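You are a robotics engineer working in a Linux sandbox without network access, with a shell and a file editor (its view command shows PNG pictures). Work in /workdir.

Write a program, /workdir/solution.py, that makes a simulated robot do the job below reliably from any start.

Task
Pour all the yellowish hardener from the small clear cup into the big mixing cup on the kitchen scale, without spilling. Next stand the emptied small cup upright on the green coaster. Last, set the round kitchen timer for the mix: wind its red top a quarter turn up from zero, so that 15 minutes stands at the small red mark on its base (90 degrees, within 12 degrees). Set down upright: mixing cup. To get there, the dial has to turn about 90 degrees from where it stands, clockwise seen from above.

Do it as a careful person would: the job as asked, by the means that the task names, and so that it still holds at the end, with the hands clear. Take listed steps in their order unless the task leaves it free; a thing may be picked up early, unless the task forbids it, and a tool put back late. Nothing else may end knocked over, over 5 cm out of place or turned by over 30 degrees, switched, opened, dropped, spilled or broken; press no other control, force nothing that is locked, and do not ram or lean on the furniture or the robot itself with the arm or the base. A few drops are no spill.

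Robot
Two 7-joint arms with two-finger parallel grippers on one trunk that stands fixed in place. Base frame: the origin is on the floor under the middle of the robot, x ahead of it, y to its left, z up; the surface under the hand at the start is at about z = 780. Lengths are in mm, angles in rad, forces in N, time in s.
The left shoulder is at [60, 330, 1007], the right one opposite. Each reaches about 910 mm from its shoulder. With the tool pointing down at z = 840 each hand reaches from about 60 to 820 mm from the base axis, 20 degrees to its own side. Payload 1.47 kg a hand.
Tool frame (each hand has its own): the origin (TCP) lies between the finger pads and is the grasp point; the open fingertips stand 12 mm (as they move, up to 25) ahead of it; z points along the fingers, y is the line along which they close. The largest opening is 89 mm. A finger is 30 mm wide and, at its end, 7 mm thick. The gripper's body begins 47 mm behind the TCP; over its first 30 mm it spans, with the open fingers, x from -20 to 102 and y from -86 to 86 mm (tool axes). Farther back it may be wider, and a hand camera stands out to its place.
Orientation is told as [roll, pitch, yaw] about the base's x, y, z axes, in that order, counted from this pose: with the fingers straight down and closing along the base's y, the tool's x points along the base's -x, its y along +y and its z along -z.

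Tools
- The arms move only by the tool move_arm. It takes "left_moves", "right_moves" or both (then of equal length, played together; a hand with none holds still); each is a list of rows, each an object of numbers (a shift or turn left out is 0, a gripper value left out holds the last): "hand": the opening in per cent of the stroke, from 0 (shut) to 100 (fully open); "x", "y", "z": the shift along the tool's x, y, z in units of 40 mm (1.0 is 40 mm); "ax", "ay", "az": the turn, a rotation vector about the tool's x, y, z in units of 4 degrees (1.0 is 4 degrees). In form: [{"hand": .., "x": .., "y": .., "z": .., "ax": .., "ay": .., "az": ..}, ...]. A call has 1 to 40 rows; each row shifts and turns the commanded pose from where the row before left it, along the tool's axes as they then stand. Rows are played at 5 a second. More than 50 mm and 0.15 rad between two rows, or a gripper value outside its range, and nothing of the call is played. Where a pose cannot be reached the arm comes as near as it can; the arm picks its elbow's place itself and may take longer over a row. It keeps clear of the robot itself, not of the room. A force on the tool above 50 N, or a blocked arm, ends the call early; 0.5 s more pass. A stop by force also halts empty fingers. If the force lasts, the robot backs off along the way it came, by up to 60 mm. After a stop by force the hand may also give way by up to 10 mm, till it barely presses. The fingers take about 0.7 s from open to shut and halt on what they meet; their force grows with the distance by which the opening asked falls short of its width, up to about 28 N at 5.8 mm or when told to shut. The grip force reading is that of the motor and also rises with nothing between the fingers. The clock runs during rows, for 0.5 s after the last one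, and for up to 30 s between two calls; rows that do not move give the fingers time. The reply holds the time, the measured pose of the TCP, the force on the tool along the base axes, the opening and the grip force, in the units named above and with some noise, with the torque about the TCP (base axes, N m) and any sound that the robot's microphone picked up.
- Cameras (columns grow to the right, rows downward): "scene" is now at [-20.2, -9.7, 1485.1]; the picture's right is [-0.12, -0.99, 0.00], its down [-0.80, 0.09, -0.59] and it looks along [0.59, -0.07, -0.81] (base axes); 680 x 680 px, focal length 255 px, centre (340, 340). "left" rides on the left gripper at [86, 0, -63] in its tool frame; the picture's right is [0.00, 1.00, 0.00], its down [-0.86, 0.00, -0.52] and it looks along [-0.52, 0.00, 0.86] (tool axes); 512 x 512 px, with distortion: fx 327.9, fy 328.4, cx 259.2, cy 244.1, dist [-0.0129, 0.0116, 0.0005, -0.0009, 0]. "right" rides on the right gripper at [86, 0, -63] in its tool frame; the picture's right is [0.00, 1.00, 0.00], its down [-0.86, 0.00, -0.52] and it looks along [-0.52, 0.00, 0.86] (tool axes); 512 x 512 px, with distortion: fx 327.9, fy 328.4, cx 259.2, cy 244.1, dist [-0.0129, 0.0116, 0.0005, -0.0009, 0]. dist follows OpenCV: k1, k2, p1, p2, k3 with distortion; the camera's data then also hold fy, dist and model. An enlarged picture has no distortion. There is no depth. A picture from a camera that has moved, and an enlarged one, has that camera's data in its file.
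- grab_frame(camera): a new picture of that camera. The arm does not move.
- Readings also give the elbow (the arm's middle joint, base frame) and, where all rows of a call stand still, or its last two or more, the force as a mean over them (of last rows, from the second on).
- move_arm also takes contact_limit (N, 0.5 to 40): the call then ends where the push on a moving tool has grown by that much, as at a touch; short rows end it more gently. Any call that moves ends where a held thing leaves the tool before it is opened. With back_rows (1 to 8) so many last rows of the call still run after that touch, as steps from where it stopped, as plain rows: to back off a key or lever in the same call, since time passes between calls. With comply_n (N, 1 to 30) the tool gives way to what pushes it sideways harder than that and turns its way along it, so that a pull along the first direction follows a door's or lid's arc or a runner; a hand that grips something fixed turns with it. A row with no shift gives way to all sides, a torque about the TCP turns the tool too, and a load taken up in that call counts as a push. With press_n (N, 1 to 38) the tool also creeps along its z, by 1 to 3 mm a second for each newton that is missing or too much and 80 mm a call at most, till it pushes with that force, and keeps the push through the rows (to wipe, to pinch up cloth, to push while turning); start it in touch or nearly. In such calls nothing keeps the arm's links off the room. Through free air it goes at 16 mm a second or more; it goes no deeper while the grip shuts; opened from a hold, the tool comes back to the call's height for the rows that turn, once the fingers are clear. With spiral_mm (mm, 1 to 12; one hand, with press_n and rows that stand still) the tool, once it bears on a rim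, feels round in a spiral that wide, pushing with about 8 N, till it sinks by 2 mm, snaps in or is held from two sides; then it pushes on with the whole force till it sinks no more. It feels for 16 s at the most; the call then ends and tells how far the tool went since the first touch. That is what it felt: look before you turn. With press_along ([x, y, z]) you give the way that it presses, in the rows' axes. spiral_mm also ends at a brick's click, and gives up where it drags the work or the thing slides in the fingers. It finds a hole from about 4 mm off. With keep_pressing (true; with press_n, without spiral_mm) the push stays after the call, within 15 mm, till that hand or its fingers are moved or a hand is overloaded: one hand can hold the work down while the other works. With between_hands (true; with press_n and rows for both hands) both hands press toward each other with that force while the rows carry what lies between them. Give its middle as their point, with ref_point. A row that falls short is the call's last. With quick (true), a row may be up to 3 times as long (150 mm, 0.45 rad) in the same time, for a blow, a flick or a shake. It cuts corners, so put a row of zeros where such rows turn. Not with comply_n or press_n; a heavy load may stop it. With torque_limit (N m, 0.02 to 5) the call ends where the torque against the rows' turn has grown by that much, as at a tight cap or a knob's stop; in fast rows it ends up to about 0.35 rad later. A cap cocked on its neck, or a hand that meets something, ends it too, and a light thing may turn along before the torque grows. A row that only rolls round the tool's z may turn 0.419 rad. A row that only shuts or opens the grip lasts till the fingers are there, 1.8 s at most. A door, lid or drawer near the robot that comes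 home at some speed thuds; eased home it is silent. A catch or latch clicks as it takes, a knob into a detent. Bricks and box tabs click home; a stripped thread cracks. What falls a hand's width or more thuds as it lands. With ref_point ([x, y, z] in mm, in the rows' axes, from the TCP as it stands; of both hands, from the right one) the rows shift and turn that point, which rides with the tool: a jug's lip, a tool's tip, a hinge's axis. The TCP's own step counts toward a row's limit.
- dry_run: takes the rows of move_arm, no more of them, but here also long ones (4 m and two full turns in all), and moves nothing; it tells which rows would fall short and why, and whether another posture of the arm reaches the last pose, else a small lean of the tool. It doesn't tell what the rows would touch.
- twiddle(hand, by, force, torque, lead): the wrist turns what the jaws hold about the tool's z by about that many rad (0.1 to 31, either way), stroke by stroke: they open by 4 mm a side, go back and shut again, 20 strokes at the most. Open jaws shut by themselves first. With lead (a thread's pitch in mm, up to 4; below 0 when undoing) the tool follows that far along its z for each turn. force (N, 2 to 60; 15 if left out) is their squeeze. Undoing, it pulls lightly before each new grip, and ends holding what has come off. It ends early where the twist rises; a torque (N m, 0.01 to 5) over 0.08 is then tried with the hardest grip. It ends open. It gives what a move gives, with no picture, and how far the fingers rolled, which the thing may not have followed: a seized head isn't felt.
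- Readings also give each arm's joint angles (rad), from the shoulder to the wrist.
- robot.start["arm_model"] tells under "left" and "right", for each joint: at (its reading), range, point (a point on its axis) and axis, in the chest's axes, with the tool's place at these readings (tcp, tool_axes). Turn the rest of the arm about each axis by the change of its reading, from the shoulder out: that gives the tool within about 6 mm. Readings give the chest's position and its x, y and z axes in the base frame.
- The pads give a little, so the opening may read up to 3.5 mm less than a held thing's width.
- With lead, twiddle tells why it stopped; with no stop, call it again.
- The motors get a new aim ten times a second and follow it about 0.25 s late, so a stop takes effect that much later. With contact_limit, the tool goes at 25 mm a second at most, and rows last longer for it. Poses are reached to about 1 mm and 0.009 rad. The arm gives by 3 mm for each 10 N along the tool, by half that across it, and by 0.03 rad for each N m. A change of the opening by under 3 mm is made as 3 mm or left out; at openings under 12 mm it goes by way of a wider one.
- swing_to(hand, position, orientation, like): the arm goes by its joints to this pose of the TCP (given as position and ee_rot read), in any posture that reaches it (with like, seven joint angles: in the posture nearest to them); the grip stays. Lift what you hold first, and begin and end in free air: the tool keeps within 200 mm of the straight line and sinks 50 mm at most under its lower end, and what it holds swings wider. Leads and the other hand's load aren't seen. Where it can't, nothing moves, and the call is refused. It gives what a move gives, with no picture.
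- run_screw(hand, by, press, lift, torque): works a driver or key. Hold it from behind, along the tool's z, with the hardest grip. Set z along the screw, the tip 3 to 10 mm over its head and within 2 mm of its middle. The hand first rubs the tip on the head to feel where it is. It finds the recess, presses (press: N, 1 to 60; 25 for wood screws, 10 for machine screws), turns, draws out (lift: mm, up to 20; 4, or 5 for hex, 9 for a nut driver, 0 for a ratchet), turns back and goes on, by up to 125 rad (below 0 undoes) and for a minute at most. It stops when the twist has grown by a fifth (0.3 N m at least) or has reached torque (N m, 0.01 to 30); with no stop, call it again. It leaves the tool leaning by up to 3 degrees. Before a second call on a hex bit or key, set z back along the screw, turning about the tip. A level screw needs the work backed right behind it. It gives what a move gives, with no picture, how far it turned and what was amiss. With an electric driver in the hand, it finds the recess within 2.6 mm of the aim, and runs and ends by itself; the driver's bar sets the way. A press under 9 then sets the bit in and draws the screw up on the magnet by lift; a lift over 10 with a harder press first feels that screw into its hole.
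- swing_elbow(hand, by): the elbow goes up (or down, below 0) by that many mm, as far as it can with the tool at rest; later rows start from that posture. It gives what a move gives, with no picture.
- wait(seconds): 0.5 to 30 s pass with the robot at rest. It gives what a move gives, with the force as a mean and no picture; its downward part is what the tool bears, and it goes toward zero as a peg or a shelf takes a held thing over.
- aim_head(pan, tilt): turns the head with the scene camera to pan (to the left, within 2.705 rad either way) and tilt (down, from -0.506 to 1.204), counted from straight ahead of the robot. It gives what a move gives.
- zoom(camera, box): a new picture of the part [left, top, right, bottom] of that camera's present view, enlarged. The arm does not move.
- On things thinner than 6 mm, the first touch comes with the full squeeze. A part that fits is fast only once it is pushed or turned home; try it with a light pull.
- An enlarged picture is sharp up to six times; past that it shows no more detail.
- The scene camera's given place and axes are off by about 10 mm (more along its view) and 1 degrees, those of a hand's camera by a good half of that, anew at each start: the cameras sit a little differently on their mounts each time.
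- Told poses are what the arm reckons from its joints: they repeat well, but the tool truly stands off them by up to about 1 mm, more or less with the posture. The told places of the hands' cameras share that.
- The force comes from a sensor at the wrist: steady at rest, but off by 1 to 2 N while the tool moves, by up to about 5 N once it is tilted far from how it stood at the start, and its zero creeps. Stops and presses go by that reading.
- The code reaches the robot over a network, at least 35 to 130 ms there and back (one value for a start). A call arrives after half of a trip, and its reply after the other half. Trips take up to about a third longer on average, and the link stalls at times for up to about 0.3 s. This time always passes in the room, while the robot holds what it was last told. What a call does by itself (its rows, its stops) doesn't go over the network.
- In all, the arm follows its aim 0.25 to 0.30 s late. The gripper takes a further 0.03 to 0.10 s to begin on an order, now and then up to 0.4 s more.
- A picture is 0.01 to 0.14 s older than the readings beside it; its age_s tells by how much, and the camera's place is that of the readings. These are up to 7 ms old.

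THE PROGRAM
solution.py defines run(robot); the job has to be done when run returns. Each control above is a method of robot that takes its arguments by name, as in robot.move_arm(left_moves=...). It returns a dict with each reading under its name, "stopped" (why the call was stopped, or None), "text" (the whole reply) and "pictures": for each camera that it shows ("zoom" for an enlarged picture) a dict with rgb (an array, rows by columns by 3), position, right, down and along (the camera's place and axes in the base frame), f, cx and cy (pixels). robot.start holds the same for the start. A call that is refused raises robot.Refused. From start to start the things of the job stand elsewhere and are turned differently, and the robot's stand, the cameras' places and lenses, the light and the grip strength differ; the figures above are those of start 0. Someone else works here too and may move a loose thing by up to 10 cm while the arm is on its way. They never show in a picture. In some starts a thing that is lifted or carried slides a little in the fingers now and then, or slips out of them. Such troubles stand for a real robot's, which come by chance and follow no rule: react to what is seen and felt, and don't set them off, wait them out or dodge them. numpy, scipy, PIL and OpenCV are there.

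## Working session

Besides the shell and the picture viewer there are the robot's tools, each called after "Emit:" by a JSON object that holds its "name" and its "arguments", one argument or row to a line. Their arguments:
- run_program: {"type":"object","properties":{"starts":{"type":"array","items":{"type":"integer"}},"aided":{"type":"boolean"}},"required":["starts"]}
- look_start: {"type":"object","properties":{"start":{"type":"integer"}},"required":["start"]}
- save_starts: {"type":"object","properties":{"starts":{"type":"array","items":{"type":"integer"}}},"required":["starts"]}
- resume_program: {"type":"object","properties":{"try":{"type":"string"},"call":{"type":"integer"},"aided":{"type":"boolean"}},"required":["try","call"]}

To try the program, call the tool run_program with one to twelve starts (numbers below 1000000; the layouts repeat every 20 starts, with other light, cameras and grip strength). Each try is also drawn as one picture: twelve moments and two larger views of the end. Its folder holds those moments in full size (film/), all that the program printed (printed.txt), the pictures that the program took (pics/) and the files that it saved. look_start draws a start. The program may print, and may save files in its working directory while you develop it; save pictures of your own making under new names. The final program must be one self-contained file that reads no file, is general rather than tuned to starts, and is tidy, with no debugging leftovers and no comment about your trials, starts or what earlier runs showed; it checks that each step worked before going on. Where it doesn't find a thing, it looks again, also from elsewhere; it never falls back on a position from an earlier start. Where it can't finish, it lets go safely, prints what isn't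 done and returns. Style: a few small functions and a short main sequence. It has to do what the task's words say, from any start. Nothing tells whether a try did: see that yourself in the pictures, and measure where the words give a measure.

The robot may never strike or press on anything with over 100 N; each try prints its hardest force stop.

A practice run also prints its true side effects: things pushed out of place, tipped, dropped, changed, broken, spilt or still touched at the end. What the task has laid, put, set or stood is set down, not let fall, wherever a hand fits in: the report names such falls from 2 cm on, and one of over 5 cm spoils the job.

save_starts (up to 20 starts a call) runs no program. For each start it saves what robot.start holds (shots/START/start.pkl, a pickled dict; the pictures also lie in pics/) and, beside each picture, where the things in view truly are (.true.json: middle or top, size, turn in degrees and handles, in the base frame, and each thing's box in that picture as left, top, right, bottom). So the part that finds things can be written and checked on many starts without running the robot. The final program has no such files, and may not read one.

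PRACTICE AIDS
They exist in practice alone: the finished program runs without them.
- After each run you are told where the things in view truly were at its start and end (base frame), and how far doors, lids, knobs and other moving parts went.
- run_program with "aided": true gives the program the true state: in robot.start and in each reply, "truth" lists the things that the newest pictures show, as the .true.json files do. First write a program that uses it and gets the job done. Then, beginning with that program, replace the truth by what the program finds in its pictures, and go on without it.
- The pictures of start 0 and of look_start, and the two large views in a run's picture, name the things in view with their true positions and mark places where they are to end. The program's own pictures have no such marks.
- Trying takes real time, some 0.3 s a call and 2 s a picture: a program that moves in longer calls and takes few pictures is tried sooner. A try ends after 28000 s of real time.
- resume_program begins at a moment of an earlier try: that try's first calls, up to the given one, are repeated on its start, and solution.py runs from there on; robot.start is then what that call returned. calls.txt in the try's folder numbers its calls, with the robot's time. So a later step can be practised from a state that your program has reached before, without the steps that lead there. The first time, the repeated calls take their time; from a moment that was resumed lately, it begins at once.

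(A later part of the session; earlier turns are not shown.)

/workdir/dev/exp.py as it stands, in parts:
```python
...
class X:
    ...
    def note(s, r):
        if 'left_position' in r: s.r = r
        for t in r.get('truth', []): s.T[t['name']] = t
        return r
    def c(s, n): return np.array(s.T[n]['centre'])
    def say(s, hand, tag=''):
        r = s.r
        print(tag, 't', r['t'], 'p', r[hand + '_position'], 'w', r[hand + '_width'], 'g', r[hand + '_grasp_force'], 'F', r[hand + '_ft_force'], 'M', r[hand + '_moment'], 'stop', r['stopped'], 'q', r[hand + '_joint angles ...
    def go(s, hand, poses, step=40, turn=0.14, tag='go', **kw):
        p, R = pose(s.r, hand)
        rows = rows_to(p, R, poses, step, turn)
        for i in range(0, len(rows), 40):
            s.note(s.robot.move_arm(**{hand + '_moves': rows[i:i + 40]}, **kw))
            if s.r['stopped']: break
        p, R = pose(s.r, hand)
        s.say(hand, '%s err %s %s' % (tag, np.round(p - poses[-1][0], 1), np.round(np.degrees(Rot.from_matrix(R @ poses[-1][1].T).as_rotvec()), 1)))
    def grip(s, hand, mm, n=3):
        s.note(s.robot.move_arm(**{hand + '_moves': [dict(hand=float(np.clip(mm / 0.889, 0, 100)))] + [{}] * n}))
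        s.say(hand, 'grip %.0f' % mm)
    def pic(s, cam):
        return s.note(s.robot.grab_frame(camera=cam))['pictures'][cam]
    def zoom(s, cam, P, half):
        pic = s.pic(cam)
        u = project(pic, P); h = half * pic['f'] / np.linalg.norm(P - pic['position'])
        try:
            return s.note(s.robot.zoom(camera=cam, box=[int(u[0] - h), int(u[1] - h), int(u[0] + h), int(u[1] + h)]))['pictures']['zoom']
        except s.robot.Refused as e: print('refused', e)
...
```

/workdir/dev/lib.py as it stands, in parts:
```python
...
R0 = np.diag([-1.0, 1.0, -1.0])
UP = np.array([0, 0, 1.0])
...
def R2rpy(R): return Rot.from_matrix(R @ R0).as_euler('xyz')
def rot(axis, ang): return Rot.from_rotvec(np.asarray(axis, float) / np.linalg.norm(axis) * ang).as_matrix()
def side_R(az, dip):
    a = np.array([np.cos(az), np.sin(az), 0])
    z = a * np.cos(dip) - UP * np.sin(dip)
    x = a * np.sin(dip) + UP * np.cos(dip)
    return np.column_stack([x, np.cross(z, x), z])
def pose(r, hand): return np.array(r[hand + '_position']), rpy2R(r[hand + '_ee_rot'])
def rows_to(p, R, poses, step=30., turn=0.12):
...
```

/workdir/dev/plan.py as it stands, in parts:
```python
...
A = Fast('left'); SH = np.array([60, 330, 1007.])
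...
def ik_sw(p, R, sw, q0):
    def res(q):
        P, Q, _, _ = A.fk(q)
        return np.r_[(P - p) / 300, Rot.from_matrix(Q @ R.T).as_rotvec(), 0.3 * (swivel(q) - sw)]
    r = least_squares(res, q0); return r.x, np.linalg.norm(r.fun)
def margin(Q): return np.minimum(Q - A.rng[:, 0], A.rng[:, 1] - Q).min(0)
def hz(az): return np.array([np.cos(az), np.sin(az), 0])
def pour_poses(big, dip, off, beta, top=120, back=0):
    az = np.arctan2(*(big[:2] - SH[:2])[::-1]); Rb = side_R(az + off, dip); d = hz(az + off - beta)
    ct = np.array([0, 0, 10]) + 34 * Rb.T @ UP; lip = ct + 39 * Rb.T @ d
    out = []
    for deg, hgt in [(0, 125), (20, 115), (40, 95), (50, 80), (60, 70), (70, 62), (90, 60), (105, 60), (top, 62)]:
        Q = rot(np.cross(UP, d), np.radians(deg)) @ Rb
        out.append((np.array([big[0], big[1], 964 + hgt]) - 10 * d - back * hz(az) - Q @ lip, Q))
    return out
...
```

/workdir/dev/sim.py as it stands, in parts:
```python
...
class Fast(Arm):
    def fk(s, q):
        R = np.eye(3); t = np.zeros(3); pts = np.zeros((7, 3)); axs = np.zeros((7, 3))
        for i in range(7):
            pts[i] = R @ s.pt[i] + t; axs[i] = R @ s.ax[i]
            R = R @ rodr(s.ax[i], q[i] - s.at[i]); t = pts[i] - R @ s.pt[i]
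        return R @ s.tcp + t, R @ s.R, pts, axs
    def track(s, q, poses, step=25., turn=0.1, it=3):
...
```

```bash
cd /workdir; cat > dev/plan2.py <<'EOF'
import sys; sys.path.insert(0, '/workdir/dev')
from plan import *
np.set_printoptions(precision=2, suppress=True, linewidth=200)
dip = np.radians(30)
def wrap(q):
    q = q.copy()
    for i in (0, 2, 4, 6): q[i] = (q[i] + np.pi) % (2 * np.pi) - np.pi
    return q
for flip in (0, 1):
  for rho in (130, 180, 250, 330, 420, 520, 620):
    rows = []
    for off in range(-120, 1, 15):
        for sw in (0, 20, 40, 60, 75):
            rad = -0.6; R = side_R(rad + np.radians(off), dip); p = np.array([*(SH + rho * hz(rad))[:2], 841]) - 9 * hz(rad + np.radians(off))
            best = None
            for j5 in ((-1.8, -0.3, 1.0) if not flip else (1.5, -2.2, -0.5)):
                q0 = np.array([0.3 - sw / 50, 0.8, sw / 60, 2.5, j5, -1.1 if not flip else 1.1, -0.5 if not flip else -j5 - 1])
                q, e = ik_sw(p, R, np.radians(sw), q0); q = wrap(q)
                if e < 1e-4 and q[1] > 0 and (q[5] > 0) == flip:
                    best = q; break
            if best is None: continue
            q = best; pts = A.fk(q)[2]
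            rows.append((margin(q[None]).min(), off, sw, q, np.linalg.norm((pts[5] - SH)[:2]), pts[5][2], pts[3][2]))
    rows.sort(key=lambda r: -r[0])
    print('flip', flip, 'rho', rho)
    for r in rows[:4]: print('    m %.2f off %d sw %d' % r[:3], r[3], 'wrist rho %.0f z %.0f elbow z %.0f' % r[4:])
EOF
python3 dev/plan2.py
```

```text
flip 0 rho 130
    m 0.42 off -75 sw 0 [-0.73  0.49  0.    2.66 -2.64 -1.04 -0.  ] wrist rho 259 z 899 elbow z 1241
    m 0.41 off -75 sw 75 [-1.85  1.33  1.38  2.66  2.65 -1.04  1.51] wrist rho 278 z 961 elbow z 1067
    m 0.41 off -105 sw 75 [-1.36  1.35  1.35  2.47  2.65 -1.23  1.41] wrist rho 330 z 954 elbow z 1059
    m 0.40 off -90 sw 75 [-1.6   1.34  1.36  2.56  2.65 -1.13  1.46] wrist rho 306 z 957 elbow z 1063
flip 0 rho 180
    m 0.56 off -75 sw 0 [-0.55  0.5   0.    2.6  -2.47 -1.07  0.03] wrist rho 277 z 899 elbow z 1238
    m 0.50 off -90 sw 0 [-0.35  0.56  0.    2.46 -2.56 -1.15  0.08] wrist rho 320 z 899 elbow z 1228
    m 0.41 off -60 sw 20 [-1.36  0.57  0.62  2.71 -2.64 -0.83  0.3 ] wrist rho 246 z 901 elbow z 1230
    m 0.40 off -105 sw 0 [-0.17  0.61  0.    2.33 -2.65 -1.23  0.11] wrist rho 357 z 899 elbow z 1218
flip 0 rho 250
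    m 0.54 off -60 sw 20 [-1.09  0.6   0.6   2.62 -2.39 -0.81  0.28] wrist rho 273 z 901 elbow z 1225
    m 0.53 off -75 sw 0 [-0.33  0.55  0.    2.47 -2.29 -1.13  0.11] wrist rho 317 z 899 elbow z 1229
    m 0.50 off -75 sw 20 [-0.85  0.65  0.57  2.42 -2.55 -0.94  0.42] wrist rho 334 z 904 elbow z 1213
    m 0.48 off -60 sw 0 [-0.49  0.48  0.    2.68 -2.13 -1.04 -0.02] wrist rho 254 z 899 elbow z 1242
flip 0 rho 330
    m 0.71 off -60 sw 20 [-0.8   0.65  0.57  2.44 -2.2  -0.82  0.34] wrist rho 325 z 902 elbow z 1214
    m 0.62 off -75 sw 20 [-0.6   0.73  0.52  2.19 -2.44 -0.97  0.52] wrist rho 395 z 907 elbow z 1196
    m 0.57 off -60 sw 0 [-0.24  0.54  0.    2.49 -1.94 -1.08  0.12] wrist rho 310 z 899 elbow z 1231
    m 0.50 off -45 sw 40 [-1.33  0.83  0.94  2.66 -2.21 -0.44  0.35] wrist rho 261 z 903 elbow z 1182
flip 0 rho 420
    m 0.81 off -60 sw 20 [-0.52  0.74  0.51  2.16 -2.13 -0.84  0.5 ] wrist rho 403 z 907 elbow z 1192
    m 0.72 off -45 sw 40 [-1.01  0.88  0.92  2.44 -2.01 -0.42  0.36] wrist rho 326 z 903 elbow z 1169
    m 0.66 off -45 sw 20 [-0.66  0.64  0.57  2.5  -1.67 -0.72  0.13] wrist rho 309 z 899 elbow z 1216
    m 0.62 off -45 sw 0 [-0.07  0.54  0.    2.5  -1.51 -1.04  0.12] wrist rho 308 z 899 elbow z 1232
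flip 0 rho 520
    m 0.96 off -45 sw 20 [-0.38  0.76  0.5   2.12 -1.71 -0.7   0.41] wrist rho 413 z 904 elbow z 1187
    m 0.91 off -45 sw 40 [-0.68  0.97  0.87  2.05 -2.15 -0.44  0.7 ] wrist rho 433 z 914 elbow z 1145
    m 0.76 off -60 sw 20 [-0.25  0.9   0.44  1.73 -2.16 -0.89  0.77] wrist rho 503 z 917 elbow z 1152
    m 0.69 off -30 sw 0 [ 0.16  0.57  0.    2.42 -1.04 -0.96  0.16] wrist rho 332 z 899 elbow z 1226
flip 0 rho 620
    m 1.07 off -30 sw 20 [-0.18  0.79  0.48  2.06 -1.13 -0.59  0.17] wrist rho 425 z 900 elbow z 1179
    m 0.98 off -30 sw 40 [-0.48  0.95  0.87  2.18 -0.78 -0.38 -0.37] wrist rho 397 z 903 elbow z 1150
    m 0.95 off -45 sw 20 [-0.13  0.96  0.43  1.6  -1.93 -0.71  0.83] wrist rho 530 z 920 elbow z 1137
    m 0.91 off -30 sw 60 [-0.63  1.13  1.25  2.25  0.31 -0.33 -1.52] wrist rho 390 z 961 elbow z 1116
flip 1 rho 130
    m 0.49 off -120 sw 75 [-1.76  1.32  1.47  2.67 -0.53  1.63 -1.92] wrist rho 278 z 987 elbow z 1076
    m 0.47 off -120 sw 60 [-1.75  1.05  1.5   2.69 -0.39  1.52 -2.12] wrist rho 272 z 999 elbow z 1149
    m 0.45 off -120 sw 40 [-1.73  0.7   1.54  2.71 -0.16  1.42 -2.4 ] wrist rho 267 z 1013 elbow z 1230
    m 0.40 off -105 sw 75 [-2.03  1.31  1.47  2.76 -0.53  1.55 -1.88] wrist rho 251 z 984 elbow z 1077
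flip 1 rho 180
    m 0.61 off -120 sw 75 [-1.55  1.33  1.45  2.55 -0.5   1.56 -1.88] wrist rho 313 z 984 elbow z 1072
    m 0.59 off -120 sw 60 [-1.52  1.06  1.44  2.57 -0.34  1.46 -2.07] wrist rho 308 z 996 elbow z 1144
    m 0.58 off -120 sw 40 [-1.46  0.71  1.42  2.58 -0.09  1.39 -2.36] wrist rho 304 z 1011 elbow z 1224
    m 0.50 off -105 sw 75 [-1.8   1.32  1.45  2.66 -0.5   1.44 -1.82] wrist rho 279 z 980 elbow z 1074
flip 1 rho 250
    m 0.79 off -120 sw 60 [-1.25  1.08  1.37  2.37 -0.29  1.43 -2.04] wrist rho 362 z 994 elbow z 1135
    m 0.74 off -120 sw 40 [-1.14  0.74  1.26  2.38 -0.02  1.38 -2.32] wrist rho 360 z 1009 elbow z 1212
    m 0.72 off -120 sw 75 [-1.29  1.34  1.43  2.35 -0.46  1.52 -1.84] wrist rho 367 z 982 elbow z 1066
    m 0.66 off -105 sw 75 [-1.51  1.33  1.42  2.5  -0.46  1.35 -1.76] wrist rho 326 z 977 elbow z 1068
flip 1 rho 330
    m 0.94 off -120 sw 60 [-0.96  1.12  1.29  2.1  -0.24  1.45 -2.02] wrist rho 430 z 993 elbow z 1122
    m 0.88 off -105 sw 60 [-1.17  1.1   1.33  2.28 -0.19  1.23 -1.94] wrist rho 385 z 988 elbow z 1129
    m 0.83 off -105 sw 40 [-1.03  0.77  1.18  2.28  0.13  1.22 -2.23] wrist rho 385 z 1005 elbow z 1204
    m 0.77 off -120 sw 40 [-0.82  0.81  1.1   2.11  0.03  1.41 -2.28] wrist rho 429 z 1007 elbow z 1192
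flip 1 rho 420
    m 0.94 off -90 sw 60 [-1.04  1.12  1.29  2.19 -0.11  0.99 -1.83] wrist rho 407 z 981 elbow z 1122
    m 0.91 off -90 sw 40 [-0.89  0.8   1.12  2.18  0.3   1.03 -2.14] wrist rho 409 z 1000 elbow z 1195
    m 0.91 off -105 sw 60 [-0.86  1.15  1.25  1.96 -0.15  1.27 -1.91] wrist rho 462 z 986 elbow z 1111
    m 0.88 off -105 sw 40 [-0.7   0.86  1.02  1.96  0.18  1.28 -2.18] wrist rho 462 z 1002 elbow z 1178
flip 1 rho 520
    m 0.99 off -75 sw 40 [-0.7   0.84  1.04  2.05  0.48  0.8  -2.06] wrist rho 441 z 996 elbow z 1183
    m 0.99 off -90 sw 40 [-0.54  0.92  0.94  1.8   0.32  1.11 -2.07] wrist rho 497 z 996 elbow z 1161
    m 0.94 off -105 sw 40 [-0.36  1.01  0.86  1.51  0.2   1.41 -2.11] wrist rho 552 z 998 elbow z 1133
    m 0.91 off -75 sw 60 [-0.87  1.15  1.24  2.07 -0.03  0.73 -1.71] wrist rho 435 z 974 elbow z 1112
flip 1 rho 620
    m 1.07 off -75 sw 40 [-0.37  0.98  0.88  1.63  0.44  0.91 -1.95] wrist rho 530 z 989 elbow z 1141
    m 1.06 off -60 sw 40 [-0.47  0.9   0.97  1.89  0.66  0.57 -2.  ] wrist rho 479 z 992 elbow z 1167
    m 0.95 off -90 sw 40 [-0.21  1.11  0.8   1.27  0.31  1.27 -1.97] wrist rho 588 z 990 elbow z 1104
    m 0.92 off -90 sw 20 [ 0.    0.99  0.42  1.25  0.65  1.38 -2.13] wrist rho 591 z 999 elbow z 1128
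```

```bash
cd /workdir; cat > dev/plan3.py <<'EOF'
import sys; sys.path.insert(0, '/workdir/dev')
from plan import *
np.set_printoptions(precision=2, suppress=True, linewidth=200)
for off in (0, 10, 20):
  for beta in (80, 90, 100):
    for sw in (0, 15, 30):
      res = []
      for big in [(865, 70), (785, 200), (799, 85)]:
            P = pour_poses(np.array(big), np.radians(30), np.radians(off), np.radians(beta), top=125)
            q, e = ik_sw(*P[0], np.radians(sw), np.array([0.1 - sw / 90, 0.7, sw / 60, 1.4, -1.4, 0.4, 0.9]))
            Q, w = A.track(q, P[1:] + P[::-1][1:], it=4)
            res.append((max(w, e), margin(Q).min(), np.abs(np.diff(Q, axis=0)).max(), Q[:, 5].min(), Q[:, 3].min(), q, Q[len(Q) // 2]))
      print(off, beta, sw, 'e %.3f m %.2f dq %.2f j6min %.2f j4min %.2f' % (max(r[0] for r in res), min(r[1] for r in res), max(r[2] for r in res), min(r[3] for r in res), min(r[4] for r in res)), res[2][5], res[2][6])
EOF
python3 dev/plan3.py
```

```text
0 80 0 e 0.000 m 0.36 dq 0.20 j6min -0.06 j4min 1.08 [ 0.33  0.49  0.    1.61  0.74 -0.01 -0.73] [ 1.3   1.58 -1.68  1.57 -0.05  0.12 -0.49]
0 80 15 e 0.000 m 0.84 dq 0.06 j6min -0.00 j4min 1.01 [-0.22  0.57  0.49  1.58 -0.94  0.03  0.66] [ 0.53  0.65 -0.02  1.48 -2.06  1.09  0.18]
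0 80 30 e 0.000 m 0.74 dq 0.06 j6min 0.19 j4min 1.03 [-0.47  0.7   0.86  1.52 -1.35  0.2   0.88] [ 0.23  0.68  0.4   1.5  -2.23  1.24  0.1 ]
0 90 0 e 0.000 m 0.19 dq 0.14 j6min -0.42 j4min 1.19 [ 0.32  0.52  0.    1.57  0.67  0.   -0.68] [ 1.21  1.81 -1.75  1.65  0.49 -0.26 -0.67]
0 90 15 e 0.000 m 0.50 dq 0.11 j6min -0.01 j4min 1.11 [-0.19  0.59  0.47  1.54 -0.88  0.04  0.6 ] [ 0.69  0.62 -0.32  1.6  -2.39  0.97  0.67]
0 90 30 e 0.000 m 0.40 dq 0.08 j6min 0.18 j4min 1.09 [-0.43  0.72  0.83  1.48 -1.32  0.21  0.84] [ 0.2   0.62  0.31  1.64 -2.57  1.13  0.48]
0 100 0 e 0.147 m 0.00 dq 0.14 j6min -1.21 j4min 1.13 [ 0.31  0.55  0.    1.54  0.61  0.01 -0.61] [ 1.    1.56 -1.34  1.42  0.84 -0.79 -1.23]
0 100 15 e 0.183 m 0.00 dq 0.27 j6min -0.30 j4min 1.09 [-0.17  0.61  0.46  1.51 -0.83  0.05  0.55] [ 0.92  0.76 -0.71  1.65 -2.66  1.01  1.26]
0 100 30 e 0.000 m 0.02 dq 0.14 j6min 0.17 j4min 1.02 [-0.4   0.73  0.81  1.44 -1.28  0.21  0.8 ] [ 0.17  0.63  0.24  1.69 -2.94  1.17  0.86]
10 80 0 e 0.000 m 0.79 dq 0.09 j6min 0.02 j4min 0.74 [ 0.19  0.47  0.    1.6  -1.    0.04  1.02] [ 0.73  0.77 -0.26  1.31 -1.76  1.15  0.07]
10 80 15 e 0.000 m 0.79 dq 0.10 j6min 0.21 j4min 0.74 [-0.2   0.53  0.52  1.55 -1.38  0.22  1.21] [ 0.44  0.76  0.21  1.33 -2.01  1.34  0.02]
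10 80 30 e 0.000 m 0.80 dq 0.09 j6min 0.39 j4min 0.75 [-0.46  0.65  0.91  1.55 -1.6   0.39  1.24] [ 0.28  0.8   0.45  1.34 -2.14  1.44 -0.02]
10 90 0 e 0.000 m 0.81 dq 0.07 j6min 0.01 j4min 1.07 [ 0.19  0.49  0.    1.57 -0.94  0.05  0.96] [ 0.86  0.72 -0.5   1.51 -2.07  0.99  0.52]
10 90 15 e 0.000 m 0.64 dq 0.06 j6min 0.20 j4min 1.09 [-0.18  0.55  0.49  1.52 -1.35  0.22  1.17] [ 0.42  0.66  0.11  1.55 -2.31  1.21  0.38]
10 90 30 e 0.000 m 0.56 dq 0.05 j6min 0.39 j4min 1.11 [-0.43  0.67  0.88  1.51 -1.58  0.39  1.21] [ 0.21  0.69  0.39  1.56 -2.42  1.3   0.31]
10 100 0 e 0.000 m 0.48 dq 0.13 j6min 0.01 j4min 1.11 [ 0.2   0.52  0.    1.54 -0.88  0.06  0.91] [ 1.04  0.84 -0.83  1.59 -2.35  0.94  1.09]
10 100 15 e 0.000 m 0.30 dq 0.08 j6min 0.20 j4min 1.09 [-0.16  0.58  0.47  1.48 -1.31  0.22  1.13] [ 0.44  0.64 -0.01  1.65 -2.64  1.2   0.78]
10 100 30 e 0.000 m 0.22 dq 0.07 j6min 0.38 j4min 1.08 [-0.39  0.69  0.85  1.47 -1.55  0.39  1.18] [ 0.17  0.66  0.31  1.66 -2.75  1.27  0.66]
20 80 0 e 3.962 m 0.00 dq 1.50 j6min -0.78 j4min -0.05 [ 0.25  0.44  0.    1.59 -1.23  0.26  1.37] [ 0.7   0.92 -0.17  1.07 -1.65  1.35 -0.09]
20 80 15 e 5.281 m 0.00 dq 0.83 j6min 0.44 j4min -0.05 [-0.16  0.49  0.55  1.57 -1.49  0.44  1.43] [ 0.5   0.92  0.22  1.08 -1.92  1.51 -0.11]
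20 80 30 e 6.053 m 0.00 dq 1.50 j6min -0.06 j4min -0.05 [-0.42  0.62  0.95  1.57 -1.68  0.62  1.43] [ 0.38  0.95  0.45  1.09 -2.08  1.6  -0.14]
20 90 0 e 0.000 m 0.94 dq 0.07 j6min 0.24 j4min 0.88 [ 0.25  0.46  0.    1.55 -1.2   0.26  1.33] [ 0.74  0.77 -0.28  1.39 -1.95  1.19  0.31]
20 90 15 e 0.000 m 0.79 dq 0.07 j6min 0.43 j4min 0.89 [-0.14  0.52  0.52  1.53 -1.47  0.43  1.41] [ 0.45  0.76  0.15  1.41 -2.16  1.36  0.23]
20 90 30 e 0.000 m 0.69 dq 0.07 j6min 0.60 j4min 0.91 [-0.39  0.64  0.92  1.53 -1.66  0.61  1.41] [ 0.28  0.79  0.41  1.43 -2.3   1.46  0.17]
20 100 0 e 0.000 m 0.66 dq 0.06 j6min 0.24 j4min 1.08 [ 0.25  0.49  0.    1.52 -1.17  0.26  1.3 ] [ 0.8   0.75 -0.43  1.55 -2.26  1.14  0.73]
20 100 15 e 0.000 m 0.49 dq 0.05 j6min 0.43 j4min 1.08 [-0.11  0.54  0.5   1.49 -1.44  0.43  1.38] [ 0.45  0.7   0.05  1.58 -2.46  1.3   0.59]
20 100 30 e 0.000 m 0.40 dq 0.05 j6min 0.60 j4min 1.08 [-0.36  0.66  0.89  1.49 -1.65  0.6   1.39] [ 0.23  0.72  0.33  1.59 -2.58  1.38  0.5 ]
```

```bash
cd /workdir; cat > dev/t4.py <<'EOF'
from scipy.optimize import least_squares
DIP = np.radians(30); SH = np.array([60, 330, 0.])
def hz(az): return np.array([np.cos(az), np.sin(az), 0])
class Kin:
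    def __init__(s, start, hand):
        m = start['arm_model'][hand]; s.at = np.array(m['at']); s.ax = np.array(m['axis']); c = np.array(start['chest position'])
        s.pt = np.array(m['point']) + c; s.tcp = np.array(m['tcp']) + c; s.R = np.array(m['tool_axes']).T; s.rng = np.array(m['range'])
    def fk(s, q):
        R, t = np.eye(3), np.zeros(3)
        for Q, pt in zip(Rot.from_rotvec(s.ax * (q - s.at)[:, None]).as_matrix(), s.pt):
            R, t = R @ Q, t + R @ (pt - Q @ pt)
        return R @ s.tcp + t, R @ s.R
    def ik(s, p, R, like):
        def res(q):
            P, Q = s.fk(q)
            return np.r_[(P - p) / 300, Rot.from_matrix(Q @ R.T).as_rotvec(), 0.01 * (q - like)]
        return least_squares(res, like).x
def polar(P): d = P - SH; return np.hypot(d[0], d[1]), np.arctan2(d[1], d[0])
def grasp_az(P):
    rho, rad = polar(P); return rad - np.radians(np.interp(rho, [200, 620], [75, 28]))
def grasp_like(P):
    rho, rad = polar(P)
    T = np.array([[130, -1.4, .5, .1, 2.66, -2.64, -1.04, 0], [250, -1.3, .58, .3, 2.5, -2.35, -1.0, .2], [420, -1.1, .65, .45, 2.35, -1.8, -.85, .25], [620, -.7, .75, .4, 2.08, -1.1, -.65, .2]])
    q = np.array([np.interp(rho, T[:, 0], T[:, i]) for i in range(1, 8)]); q[0] -= rad
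    return q
POUR_LIKE = np.array([-0.2, 0.62, 0.6, 1.45, -1.45, 0.38, 1.25])
def run(robot):
    x = X(robot); h = 'left'; K = Kin(robot.start, h); log = []
    def swing(p, R, like, tag):
        q = K.ik(p, R, like); t0 = x.r['t']; qa = np.array(x.r['left_joint angles'])
        path = [K.fk(qa + f * (q - qa)) for f in np.linspace(0, 1, 11)]
        ut = np.array([np.cos(DIP), 0, -np.sin(DIP)])
        print(tag, 'want', np.round(q, 2), 'maxtilt %.1f minz %.0f maxdq %.2f' % (max(np.degrees(np.arccos(min(1, (Q @ ut)[2]))) for _, Q in path), min(P[2] for P, _ in path), np.abs(q - qa).max()))
        x.note(robot.swing_to(hand=h, position=p.tolist(), orientation=R2rpy(R).tolist(), like=q.tolist()))
        x.say(h, '%s dt %.1f err %s' % (tag, x.r['t'] - t0, np.round(pose(x.r, h)[0] - p, 1)))
    def look(tag):
        x.pic(h); p, R = pose(x.r, h); t = x.T['small mixing cup']
        print('LOOK', tag, 'cup', t['centre'], 'tilt', t['tilt'], 'in tool', np.round(R.T @ (np.array(t['centre']) - p), 1), 'coaster', x.T['resin coaster']['centre'], 'big', x.T['mixing cup']['centre'], 'w', x.r['left_width'], 'g', x.r['left_grasp_force'])
    x.note(robot.aim_head(pan=0, tilt=0.95)); x.pic('scene')
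    x.go('right', [(np.array([350, -330, 1200.]), R0)])
    x.pic('scene')
    for k in range(3):
        cup = x.c('small mixing cup'); az = grasp_az(cup)
        R = side_R(az, DIP); a = hz(az)
        ct = np.array([0, 0, 10]) + 36 * R.T @ UP
        pg = np.array([cup[0], cup[1], 870]) - R @ ct
        swing(pg - 80 * a + 150 * UP, R, grasp_like(cup), 'hover'); look('hover')
        if np.linalg.norm(x.c('small mixing cup') - cup) > 3: continue
        x.go(h, [(pg - 70 * a + 20 * UP, R)], step=25); look('pre')
        if np.linalg.norm(x.c('small mixing cup') - cup) > 3: x.go(h, [(pg - 80 * a + 150 * UP, R)]); continue
        x.go(h, [(pg - 50 * a, R), (pg, R)], step=12); look('at')
        if np.linalg.norm(x.c('small mixing cup') - cup) > 3: x.go(h, [(pg - 80 * a, R), (pg - 80 * a + 150 * UP, R)]); continue
        break
    for w in (76, 72, 68, 60): x.grip(h, w, 1)
    look('gripped')
    x.go(h, [(pg + 20 * UP, R)], step=8); look('lift20')
    x.go(h, [(np.array([pg[0], pg[1], 1085]), R)], step=25); look('lifted')
    big = x.c('mixing cup'); azb = polar(big)[1] + np.radians(15); Rb = side_R(azb, DIP); ab = hz(azb); d = np.cross(ab, UP)
    lip_t = ct + 39 * Rb.T @ d
    def at(deg, hgt):
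        Q = rot(np.cross(UP, d), np.radians(deg)) @ Rb
        return np.array([big[0], big[1], 964 + hgt]) - 8 * d - Q @ lip_t, Q
    NEAR = np.array([-0.35, -0.0, 0.75, 2.3, -0.9, -0.3, 0.6])
    swing(at(0, 145)[0], Rb, POUR_LIKE, 'prepour'); look('prepour')
    path = [(0, 125), (20, 115), (40, 95), (50, 80), (60, 70), (70, 62), (90, 58), (105, 58), (120, 62)]
    print(robot.dry_run(left_moves=rows_to(*pose(x.r, h), [at(*k) for k in path], 100, 0.2))['text'])
    x.go(h, [at(*k) for k in path[:3]], step=15, turn=0.06, tag='tilt40'); look('40')
    x.go(h, [at(*k) for k in path[3:7]], step=10, turn=0.025, tag='tilt90'); look('90')
    x.go(h, [at(*k) for k in path[7:]], step=10, turn=0.04, tag='tilt120'); look('120')
    for k in range(3):
        x.note(robot.wait(seconds=4)); look('drain')
    x.zoom('scene', big + [0, 0, 60], 170)
    x.go(h, [at(*k) for k in path[::-1][1:]] + [at(0, 145)], step=15, turn=0.08, tag='back'); look('back')
    for k in range(3):
        co = x.c('resin coaster'); az = grasp_az(co); R = side_R(az, DIP); a = hz(az)
        pg = np.array([co[0], co[1], 879]) - R @ ct
        swing(np.array([pg[0], pg[1], 1050]), R, grasp_like(co), 'overcoaster'); look('overcoaster')
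        x.go(h, [(pg + 20 * UP, R)], step=30, turn=0.1); look('above')
        if np.linalg.norm(x.c('resin coaster') - co) < 3: break
        x.go(h, [(pg + 150 * UP, R)])
    x.go(h, [(pg - 8 * UP, R)], step=3, contact_limit=3); look('down')
    x.grip(h, 89)
    p, R = pose(x.r, h)
    x.go(h, [(p - 70 * a, R), (p - 70 * a + 120 * UP, R)], step=15); look('end')
EOF
cat dev/lib.py dev/exp.py dev/t4.py > solution.py
```

```text
(no output)
```

Emit:
{"name": "run_program", "arguments": {
  "starts": [2,4],
  "aided": true
}}

```text
start 2: the program crashed; ended at 26 s after 20 calls; force stops 0; side effects: cup small is still touched; picture: runs/006_start2/film.png
truly, at the start (base frame, mm): small mixing cup middle [224.0, 263.0, 825.0], turned -83.0 degrees; mixing cup middle [799.0, 135.0, 882.0], turned 75.0 degrees; resin coaster middle [331.0, 113.0, 784.0], turned 107.0 degrees; dial middle [427.0, -5.0, 828.0], turned to 0.0 degrees (shut 0.0, open 355.0); kitchen timer middle [427.0, -5.0, 797.0], turned 96.0 degrees
truly, at the end (base frame, mm): small mixing cup middle [224.0, 262.0, 1072.0], turned -83.0 degrees; mixing cup middle [799.0, 135.0, 882.0], turned 75.0 degrees; resin coaster middle [331.0, 113.0, 784.0], turned 107.0 degrees; dial middle [427.0, -5.0, 828.0], turned to 0.0 degrees (shut 0.0, open 355.0); kitchen timer middle [427.0, -5.0, 797.0], turned 96.0 degrees
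truly, parts that move: dial turns from 0 (shut) to 355 (open) degrees: 0 at the start, 0 to 0 on the way, 0 at the end
 113.0, 784.0] big [799.0, 135.0, 882.0] w 88.9 g 0.1
grip 76 t 15.8 p [225.5, 271.2, 838.6] w 75.9 g 0.3 F [1.0, 0.5, -2.8] M [-0.4, 0.13, -0.14] stop None q [-0.935, 0.52, 0.175, 2.595, -2.532, -1.019, 0.101] []
grip 72 t 17.6 p [225.5, 271.3, 838.9] w 73.8 g 6.4 F [1.0, 0.4, -3.0] M [-0.42, 0.12, -0.14] stop None q [-0.935, 0.52, 0.175, 2.594, -2.532, -1.021, 0.103] []
grip 68 t 18.8 p [225.4, 271.7, 839.1] w 72.4 g 16.6 F [1.2, 1.0, -1.8] M [-0.43, 0.16, -0.14] stop None q [-0.934, 0.52, 0.175, 2.594, -2.532, -1.023, 0.105] []
grip 60 t 19.9 p [225.5, 272.0, 839.2] w 71.8 g 24.7 F [1.6, 0.9, 1.3] M [-0.42, 0.13, -0.15] stop None q [-0.934, 0.52, 0.175, 2.592, -2.534, -1.025, 0.105] []
LOOK gripped cup [225.0, 262.0, 825.0] tilt 0 in tool [-7.3 -0.8 15.7] coaster [331.0, 113.0, 784.0] big [799.0, 135.0, 882.0] w 71.8 g 24.7
go err [-0.1 -1.2 -0.8] [ 0.1 -0.1  0.1] t 21.3 p [225.0, 270.4, 858.2] w 71.8 g 24.7 F [1.4, 0.6, -4.0] M [-0.42, 0.14, -0.18] stop None q [-0.929, 0.442, 0.18, 2.616, -2.529, -1.072, 0.133] []
LOOK lift20 cup [224.0, 261.0, 844.0] tilt 0 in tool [-7.5 -0.2 15.3] coaster [331.0, 113.0, 784.0] big [799.0, 135.0, 882.0] w 71.8 g 24.7
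go err [-0.3 -0.1  0.7] [ 0.4 -0.1  0.1] t 25.3 p [224.8, 271.5, 1085.7] w 71.8 g 24.5 F [1.2, 0.5, -4.0] M [-0.43, 0.13, -0.15] stop None q [0.456, -0.426, -0.895, 2.423, -2.562, -1.538, 0.955] []
LOOK lifted cup [224.0, 262.0, 1072.0] tilt 0 in tool [-7.  -0.4 15.2] coaster [331.0, 113.0, 784.0] big [799.0, 135.0, 882.0] w 71.8 g 24.5
prepour want [-0.3   0.48  0.6   1.58 -1.41  0.34  1.28] maxtilt 25.4 minz 1069 maxdq 1.88
Traceback (most recent call last):
  File "solution.py", line 128, in run
    swing(at(0, 145)[0], Rb, POUR_LIKE, 'prepour'); look('prepour')
    ~~~~~^^^^^^^^^^^^^^^^^^^^^^^^^^^^^^^^^^^^^^^^^
  File "solution.py", line 98, in swing
    x.note(robot.swing_to(hand=h, position=p.tolist(), orientation=R2rpy(R).tolist(), like=q.tolist()))
           ~~~~~~~~~~~~~~^^^^^^^^^^^^^^^^^^^^^^^^^^^^^^^^^^^^^^^^^^^^^^^^^^^^^^^^^^^^^^^^^^^^^^^^^^^^^
Refused: it found no way there; nothing moved

start 4: the program crashed; ended at 21 s after 20 calls; force stops 0; side effects: cup small is still touched; picture: runs/006_start4/film.png
truly, at the start (base frame, mm): small mixing cup middle [463.0, 24.0, 825.0], turned -43.0 degrees; mixing cup middle [849.0, 85.0, 882.0], turned 75.0 degrees; resin coaster middle [314.0, -20.0, 784.0], turned -149.0 degrees; dial middle [374.0, -427.0, 828.0], turned to 0.0 degrees (shut 0.0, open 355.0)
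truly, at the end (base frame, mm): small mixing cup middle [463.0, 22.0, 1071.0], turned -44.0 degrees; mixing cup middle [849.0, 85.0, 882.0], turned 75.0 degrees; resin coaster middle [314.0, -20.0, 784.0], turned -149.0 degrees; dial middle [374.0, -427.0, 828.0], turned to 0.0 degrees (shut 0.0, open 355.0); glove box middle [647.0, -206.0, 812.0], turned -98.0 degrees; kitchen timer middle [374.0, -427.0, 797.0], turned -141.0 degrees; power key middle [769.0, 104.0, 801.0], slid to -0.0 (shut 0.0, open 2.0); tare key middle [786.0, 26.0, 801.0], slid to -0.0 (shut 0.0, open 2.0)
truly, parts that move: dial turns from 0 (shut) to 355 (open) degrees: 0 at the start, 0 to 0 on the way, 0 at the end; power key slides from 0 (shut) to 2 (open) mm: -0 at the start, -0 to -0 on the way, -0 at the end; tare key slides from 0 (shut) to 2 (open) mm: -0 at the start, -0 to -0 on the way, -0 at the end
14.3] coaster [314.0, -20.0, 784.0] big [849.0, 85.0, 882.0] w 89.0 g 0.2
grip 76 t 13.2 p [461.5, 32.5, 838.9] w 76.5 g 0.8 F [0.0, 0.0, 0.3] M [0.03, -0.04, 0.02] stop None q [-0.248, 0.675, 0.386, 2.279, -1.468, -0.775, 0.223] []
grip 72 t 14.4 p [461.5, 32.8, 839.3] w 74.2 g 7.1 F [0.2, 0.5, 1.4] M [-0.02, 0.0, 0.0] stop None q [-0.248, 0.675, 0.386, 2.279, -1.47, -0.775, 0.227] []
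grip 68 t 15.6 p [461.4, 32.2, 839.7] w 73.0 g 15.5 F [0.2, -0.7, 0.9] M [0.01, -0.04, 0.01] stop None q [-0.248, 0.675, 0.387, 2.278, -1.47, -0.775, 0.229] []
grip 60 t 16.8 p [461.3, 32.4, 840.2] w 71.0 g 22.7 F [-0.2, 0.3, 3.4] M [-0.06, 0.0, 0.0] stop None q [-0.246, 0.67, 0.386, 2.278, -1.473, -0.771, 0.236] []
LOOK gripped cup [464.0, 23.0, 825.0] tilt 0 in tool [-8.3 -0.8 16. ] coaster [314.0, -20.0, 784.0] big [849.0, 85.0, 882.0] w 71.0 g 22.7
go err [ 0.1  0.  -1.5] [ 0.1 -0.   0.1] t 18.6 p [461.3, 32.5, 857.5] w 69.4 g 24.2 F [-0.4, -0.2, -1.1] M [0.02, -0.08, 0.07] stop None q [-0.253, 0.614, 0.394, 2.283, -1.499, -0.775, 0.297] []
LOOK lift20 cup [464.0, 23.0, 842.0] tilt 0 in tool [-8.5 -0.6 16.3] coaster [314.0, -20.0, 784.0] big [849.0, 85.0, 882.0] w 69.4 g 24.2
go err [-0.7  0.4  0.9] [ 0.1 -0.   0.1] t 21.3 p [460.5, 32.9, 1085.9] w 69.1 g 23.4 F [0.2, -0.2, -1.2] M [0.0, -0.04, 0.01] stop None q [-0.199, 0.147, 0.372, 1.944, -1.96, -0.993, 1.271] []
LOOK lifted cup [463.0, 22.0, 1071.0] tilt 1 in tool [-7.3 -0.1 17.1] coaster [314.0, -20.0, 784.0] big [849.0, 85.0, 882.0] w 69.1 g 23.4
prepour want [-0.17  0.72  0.64  1.26 -1.36  0.46  1.1 ] maxtilt 12.0 minz 1078 maxdq 1.45
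Traceback (most recent call last):
  File "solution.py", line 128, in run
    swing(at(0, 145)[0], Rb, POUR_LIKE, 'prepour'); look('prepour')
    ~~~~~^^^^^^^^^^^^^^^^^^^^^^^^^^^^^^^^^^^^^^^^^
  File "solution.py", line 98, in swing
    x.note(robot.swing_to(hand=h, position=p.tolist(), orientation=R2rpy(R).tolist(), like=q.tolist()))
           ~~~~~~~~~~~~~~^^^^^^^^^^^^^^^^^^^^^^^^^^^^^^^^^^^^^^^^^^^^^^^^^^^^^^^^^^^^^^^^^^^^^^^^^^^^^
Refused: it found no way there; nothing moved
```

```bash
cd /workdir/runs; for s in 2 4; do grep -E "^(go|hover|LOOK)" 006_start$s/printed.txt | sed -e 's/stop None//' -e 's/ M \[[^]]*\]//' -e 's/ coaster.*//' | cut -c1-230 | head -12; echo; done
```

```text
go err [-0.2 -0.3  0.5] [0.1 0.  0.2] t 3.8 p [349.8, -330.3, 1200.5] w 88.9 g 0.0 F [-0.2, 0.3, 0.0]  q [0.597, -0.571, -0.347, 1.831, -0.19, 1.848, -2.897] []
hover want [-1.    0.15  0.15  2.4  -2.65 -1.55  0.34] maxtilt 124.6 minz 954 maxdq 3.83
hover dt 5.9 err [-0.1 -0.4 -0.1] t 9.7 p [235.0, 350.6, 988.9] w 88.9 g 0.1 F [1.1, 0.5, -3.1]  q [-0.967, 0.143, 0.113, 2.4, -2.644, -1.555, 0.33] []
LOOK hover cup [224.0, 263.0, 825.0] tilt 0 in tool [-97.4   0.8 158.6]
go err [-0.4  0.5  0.4] [-0.4  0.3 -0.3] t 11.7 p [233.5, 341.5, 859.4] w 88.9 g 0.1 F [1.4, 0.5, -2.8]  q [-0.949, 0.524, 0.079, 2.409, -2.655, -1.218, 0.157] []
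LOOK pre cup [224.0, 263.0, 825.0] tilt 0 in tool [ 9.2 -1.  85.7]
go err [ 0.5 -0.3 -0.4] [ 0.2 -0.2 -0. ] t 14.2 p [225.6, 271.3, 838.6] w 88.9 g 0.1 F [1.1, 0.5, -3.1]  q [-0.934, 0.52, 0.175, 2.594, -2.532, -1.019, 0.103] []
LOOK at cup [224.0, 263.0, 825.0] tilt 0 in tool [-7.5  0.6 14.1]
LOOK gripped cup [225.0, 262.0, 825.0] tilt 0 in tool [-7.3 -0.8 15.7]
go err [-0.1 -1.2 -0.8] [ 0.1 -0.1  0.1] t 21.3 p [225.0, 270.4, 858.2] w 71.8 g 24.7 F [1.4, 0.6, -4.0]  q [-0.929, 0.442, 0.18, 2.616, -2.529, -1.072, 0.133] []
LOOK lift20 cup [224.0, 261.0, 844.0] tilt 0 in tool [-7.5 -0.2 15.3]
go err [-0.3 -0.1  0.7] [ 0.4 -0.1  0.1] t 25.3 p [224.8, 271.5, 1085.7] w 71.8 g 24.5 F [1.2, 0.5, -4.0]  q [0.456, -0.426, -0.895, 2.423, -2.562, -1.538, 0.955] []

go err [ 0.1 -0.3  0.1] [ 0.2  0.1 -0.2] t 3.2 p [350.1, -330.3, 1200.1] w 89.0 g 0.1 F [-0.1, 0.2, -0.2]  q [0.817, -0.621, -0.459, 1.826, -0.271, 1.876, -2.786] []
hover want [-0.37  0.22  0.32  2.25 -1.87 -1.03  0.8 ] maxtilt 95.9 minz 989 maxdq 3.31
hover dt 4.5 err [0.2 0.2 0. ] t 7.7 p [444.7, 110.9, 989.0] w 89.0 g 0.1 F [0.1, 0.0, -0.1]  q [-0.316, 0.211, 0.26, 2.25, -1.861, -1.038, 0.799] []
LOOK hover cup [463.0, 24.0, 825.0] tilt 0 in tool [-97.1   0.8 159.2]
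go err [-1.  -0.4  0. ] [-0.3  0.1 -0.1] t 9.6 p [445.6, 100.5, 859.0] w 89.0 g 0.0 F [-0.1, -0.4, 0.1]  q [-0.356, 0.567, 0.305, 2.347, -1.651, -0.885, 0.302] []
LOOK pre cup [463.0, 24.0, 825.0] tilt 0 in tool [ 9.5 -1.3 85. ]
go err [ 0.5 -0.1 -0.1] [-0.1  0.1 -0.1] t 11.9 p [461.7, 32.4, 838.9] w 89.0 g 0.2 F [0.5, -0.1, 0.1]  q [-0.248, 0.675, 0.386, 2.278, -1.468, -0.775, 0.225] []
LOOK at cup [463.0, 24.0, 825.0] tilt 0 in tool [-7.8  0.4 14.3]
LOOK gripped cup [464.0, 23.0, 825.0] tilt 0 in tool [-8.3 -0.8 16. ]
go err [ 0.1  0.  -1.5] [ 0.1 -0.   0.1] t 18.6 p [461.3, 32.5, 857.5] w 69.4 g 24.2 F [-0.4, -0.2, -1.1]  q [-0.253, 0.614, 0.394, 2.283, -1.499, -0.775, 0.297] []
LOOK lift20 cup [464.0, 23.0, 842.0] tilt 0 in tool [-8.5 -0.6 16.3]
go err [-0.7  0.4  0.9] [ 0.1 -0.   0.1] t 21.3 p [460.5, 32.9, 1085.9] w 69.1 g 23.4 F [0.2, -0.2, -1.2]  q [-0.199, 0.147, 0.372, 1.944, -1.96, -0.993, 1.271] []
```

```bash
cd /workdir; tail -4 runs/006_start4/calls.txt; sed -n '1,/^POUR_LIKE/p' dev/t4.py > dev/k4.py; cat > dev/t5.py <<'EOF'
def run(robot):
    x = X(robot); h = 'left'; K = Kin(pickle.loads(START), h)
    ut = np.array([np.cos(DIP), 0, -np.sin(DIP)])
    qb = np.array([-0.17, 0.72, 0.64, 1.26, -1.36, 0.46, 1.1])
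    for f in (0.8, 0.6, 0.4, 0.25, 0.1, 1, 0.7, 0.5, 0.3, 1, 0.5, 1):
        qa = np.array(x.r['left_joint angles']); q = qa + f * (qb - qa); p, R = K.fk(q)
        path = [K.fk(qa + g * (q - qa)) for g in np.linspace(0, 1, 11)]; t0 = x.r['t']
        print(f, np.round(p), np.round(q, 2), 'tilt', np.round([np.degrees(np.arccos(min(1, (Q @ ut)[2]))) for _, Q in path]))
        try:
            x.note(robot.swing_to(hand=h, position=p.tolist(), orientation=R2rpy(R).tolist(), like=q.tolist()))
            x.say(h, 'ok dt %.1f' % (x.r['t'] - t0))
            if f == 1: break
        except robot.Refused as e: print('   refused', e)
EOF
python3 - <<'EOF'
import pickle
s=pickle.load(open('/workdir/shots/4/start.pkl','rb'))
open('/workdir/dev/st.py','w').write('START = %r\n' % pickle.dumps({k:s[k] for k in ('arm_model','chest position')}))
EOF
cat dev/lib.py dev/exp.py dev/k4.py dev/st.py dev/t5.py > solution.py
```

```text
16 18.6 s move_arm
17 18.7 s grab_frame
18 21.3 s move_arm
19 21.4 s grab_frame
```

Emit:
{"name": "resume_program", "arguments": {
  "try": "006_start4",
  "call": 19,
  "aided": true
}}

```text
start 4: the program ran to its end; ended at 27 s after 6 calls; force stops 0; side effects: cup small is still touched; picture: runs/007_start4/film.png
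truly, at the start (base frame, mm): small mixing cup middle [463.0, 24.0, 825.0], turned -43.0 degrees; mixing cup middle [849.0, 85.0, 882.0], turned 75.0 degrees; resin coaster middle [314.0, -20.0, 784.0], turned -149.0 degrees; dial middle [374.0, -427.0, 828.0], turned to 0.0 degrees (shut 0.0, open 355.0)
truly, at the end (base frame, mm): small mixing cup middle [855.0, 133.0, 1068.0], turned 25.0 degrees; mixing cup middle [849.0, 85.0, 882.0], turned 75.0 degrees; resin coaster middle [314.0, -20.0, 784.0], turned -149.0 degrees; dial middle [374.0, -427.0, 828.0], turned to 0.0 degrees (shut 0.0, open 355.0); resin canister middle [1061.0, 98.0, 913.0], turned 55.0 degrees; power key middle [769.0, 104.0, 801.0], slid to -0.0 (shut 0.0, open 2.0); kitchen scale middle [842.0, 79.0, 792.0], turned -78.0 degrees; tare key middle [786.0, 26.0, 801.0], slid to -0.0 (shut 0.0, open 2.0); funnel middle [700.0, 340.0, 846.0], turned 110.0 degrees; filled coaster mould middle [870.0, 350.0, 790.0], turned -90.0 degrees; bottle cap middle [1051.0, -164.0, 961.0], turned -80.0 degrees; resin canister cap middle [1010.0, 350.0, 794.0], turned -70.0 degrees; bottle cap middle [998.0, -210.0, 961.0], turned -50.0 degrees; pigment bottle middle [1051.0, -164.0, 930.0], turned -80.0 degrees; pigment bottle middle [998.0, -210.0, 930.0], turned -50.0 degrees; hardener canister cap middle [1237.0, 70.0, 987.0], turned 55.0 degrees
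truly, parts that move: dial turns from 0 (shut) to 355 (open) degrees: 0 at the start, 0 to 0 on the way, 0 at the end; power key slides from 0 (shut) to 2 (open) mm: -0 at the start, -0 to -0 on the way, -0 at the end; tare key slides from 0 (shut) to 2 (open) mm: -0 at the start, -0 to -0 on the way, -0 at the end
0.8 [ 801.   81. 1111.] [-0.18  0.61  0.59  1.4  -1.48  0.17  1.13] tilt [ 0.  3.  6.  9. 10. 12. 12. 12. 11. 10.  8.]
   refused it found no way there; nothing moved
0.6 [ 737.   38. 1120.] [-0.18  0.49  0.53  1.53 -1.6  -0.12  1.17] tilt [ 0.  3.  5.  7.  9. 10. 11. 12. 12. 12. 12.]
   refused it found no way there; nothing moved
0.4 [ 655.   14. 1113.] [-0.19  0.38  0.48  1.67 -1.72 -0.41  1.2 ] tilt [ 0.  2.  3.  5.  6.  7.  9.  9. 10. 11. 12.]
ok dt 2.1 t 23.5 p [654.6, 14.0, 1113.5] w 67.5 g 23.9 F [0.3, -0.6, -0.9] M [0.05, -0.04, 0.06] stop None q [-0.164, 0.368, 0.449, 1.679, -1.688, -0.421, 1.178] []
0.25 [ 717.   29. 1119.] [-0.17  0.46  0.5   1.57 -1.61 -0.2   1.16] tilt [12. 12. 12. 12. 12. 12. 12. 12. 12. 12. 12.]
ok dt 1.1 t 24.6 p [716.5, 28.8, 1117.8] w 67.2 g 23.1 F [-0.4, -0.3, -1.1] M [0.02, -0.07, 0.08] stop None q [-0.155, 0.45, 0.483, 1.585, -1.571, -0.204, 1.127] []
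0.1 [ 733.   35. 1118.] [-0.16  0.48  0.5   1.55 -1.55 -0.14  1.12] tilt [12. 12. 12. 12. 12. 12. 12. 12. 12. 12. 12.]
ok dt 0.8 t 25.4 p [732.5, 35.2, 1119.2] w 67.2 g 23.2 F [-1.0, -0.4, -1.3] M [0.01, -0.14, 0.16] stop None q [-0.133, 0.469, 0.468, 1.546, -1.578, -0.145, 1.162] []
1 [ 842.  134. 1080.] [-0.17  0.72  0.64  1.26 -1.36  0.46  1.1 ] tilt [12. 12. 11. 10.  9.  8.  7.  6.  4.  2.  0.]
ok dt 1.5 t 26.9 p [841.7, 133.2, 1080.4] w 67.2 g 23.4 F [0.5, -0.6, -0.9] M [0.05, 0.02, 0.11] stop None q [-0.14, 0.707, 0.588, 1.26, -1.325, 0.443, 1.094] []
```

```bash
cd /workdir; cat > dev/t5.py <<'EOF'
def run(robot):
    x = X(robot); h = 'left'; K = Kin(pickle.loads(START), h)
    ut = np.array([np.cos(DIP), 0, -np.sin(DIP)])
    q0 = np.array(x.r['left_joint angles'])
    def tr(q, tag):
        qa = np.array(x.r['left_joint angles']); p, R = K.fk(q); t0 = x.r['t']
        path = [K.fk(qa + g * (q - qa)) for g in np.linspace(0, 1, 11)]
        msg = '%s %s maxtilt %.0f dist %.0f turn %.0f' % (tag, np.round(p), max(np.degrees(np.arccos(min(1, (Q @ ut)[2]))) for _, Q in path), np.linalg.norm(p - path[0][0]), np.degrees(Rot.from_matrix(R.T @ path[0][1]).magnitude()))
        try:
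            x.note(robot.swing_to(hand=h, position=p.tolist(), orientation=R2rpy(R).tolist(), like=q.tolist()))
            print(msg, 'ok dt %.1f' % (x.r['t'] - t0), np.round(np.array(x.r['left_joint angles']) - q, 2), x.r['left_width']); return True
        except robot.Refused as e: print(msg, 'REFUSED'); return False
    e = np.eye(7)
    for dq, tag in [(-0.9 * e[0], 'J1'), (0.35 * e[6], 'J7')]:
        if tr(q0 + dq, tag): tr(q0, 'back')
    qb = np.array([-0.17, 0.72, 0.64, 1.26, -1.36, 0.46, 1.1])
    for f in (0.55, 0.5, 0.45):
        if tr(q0 + f * (qb - q0), 'f%.2f' % f): break
    tr(qb, 'end'); tr(q0, 'return')
    x.zoom(h, pose(x.r, h)[0], 60)
EOF
cat dev/lib.py dev/exp.py dev/k4.py dev/st.py dev/t5.py > solution.py
```

```text
(no output)
```

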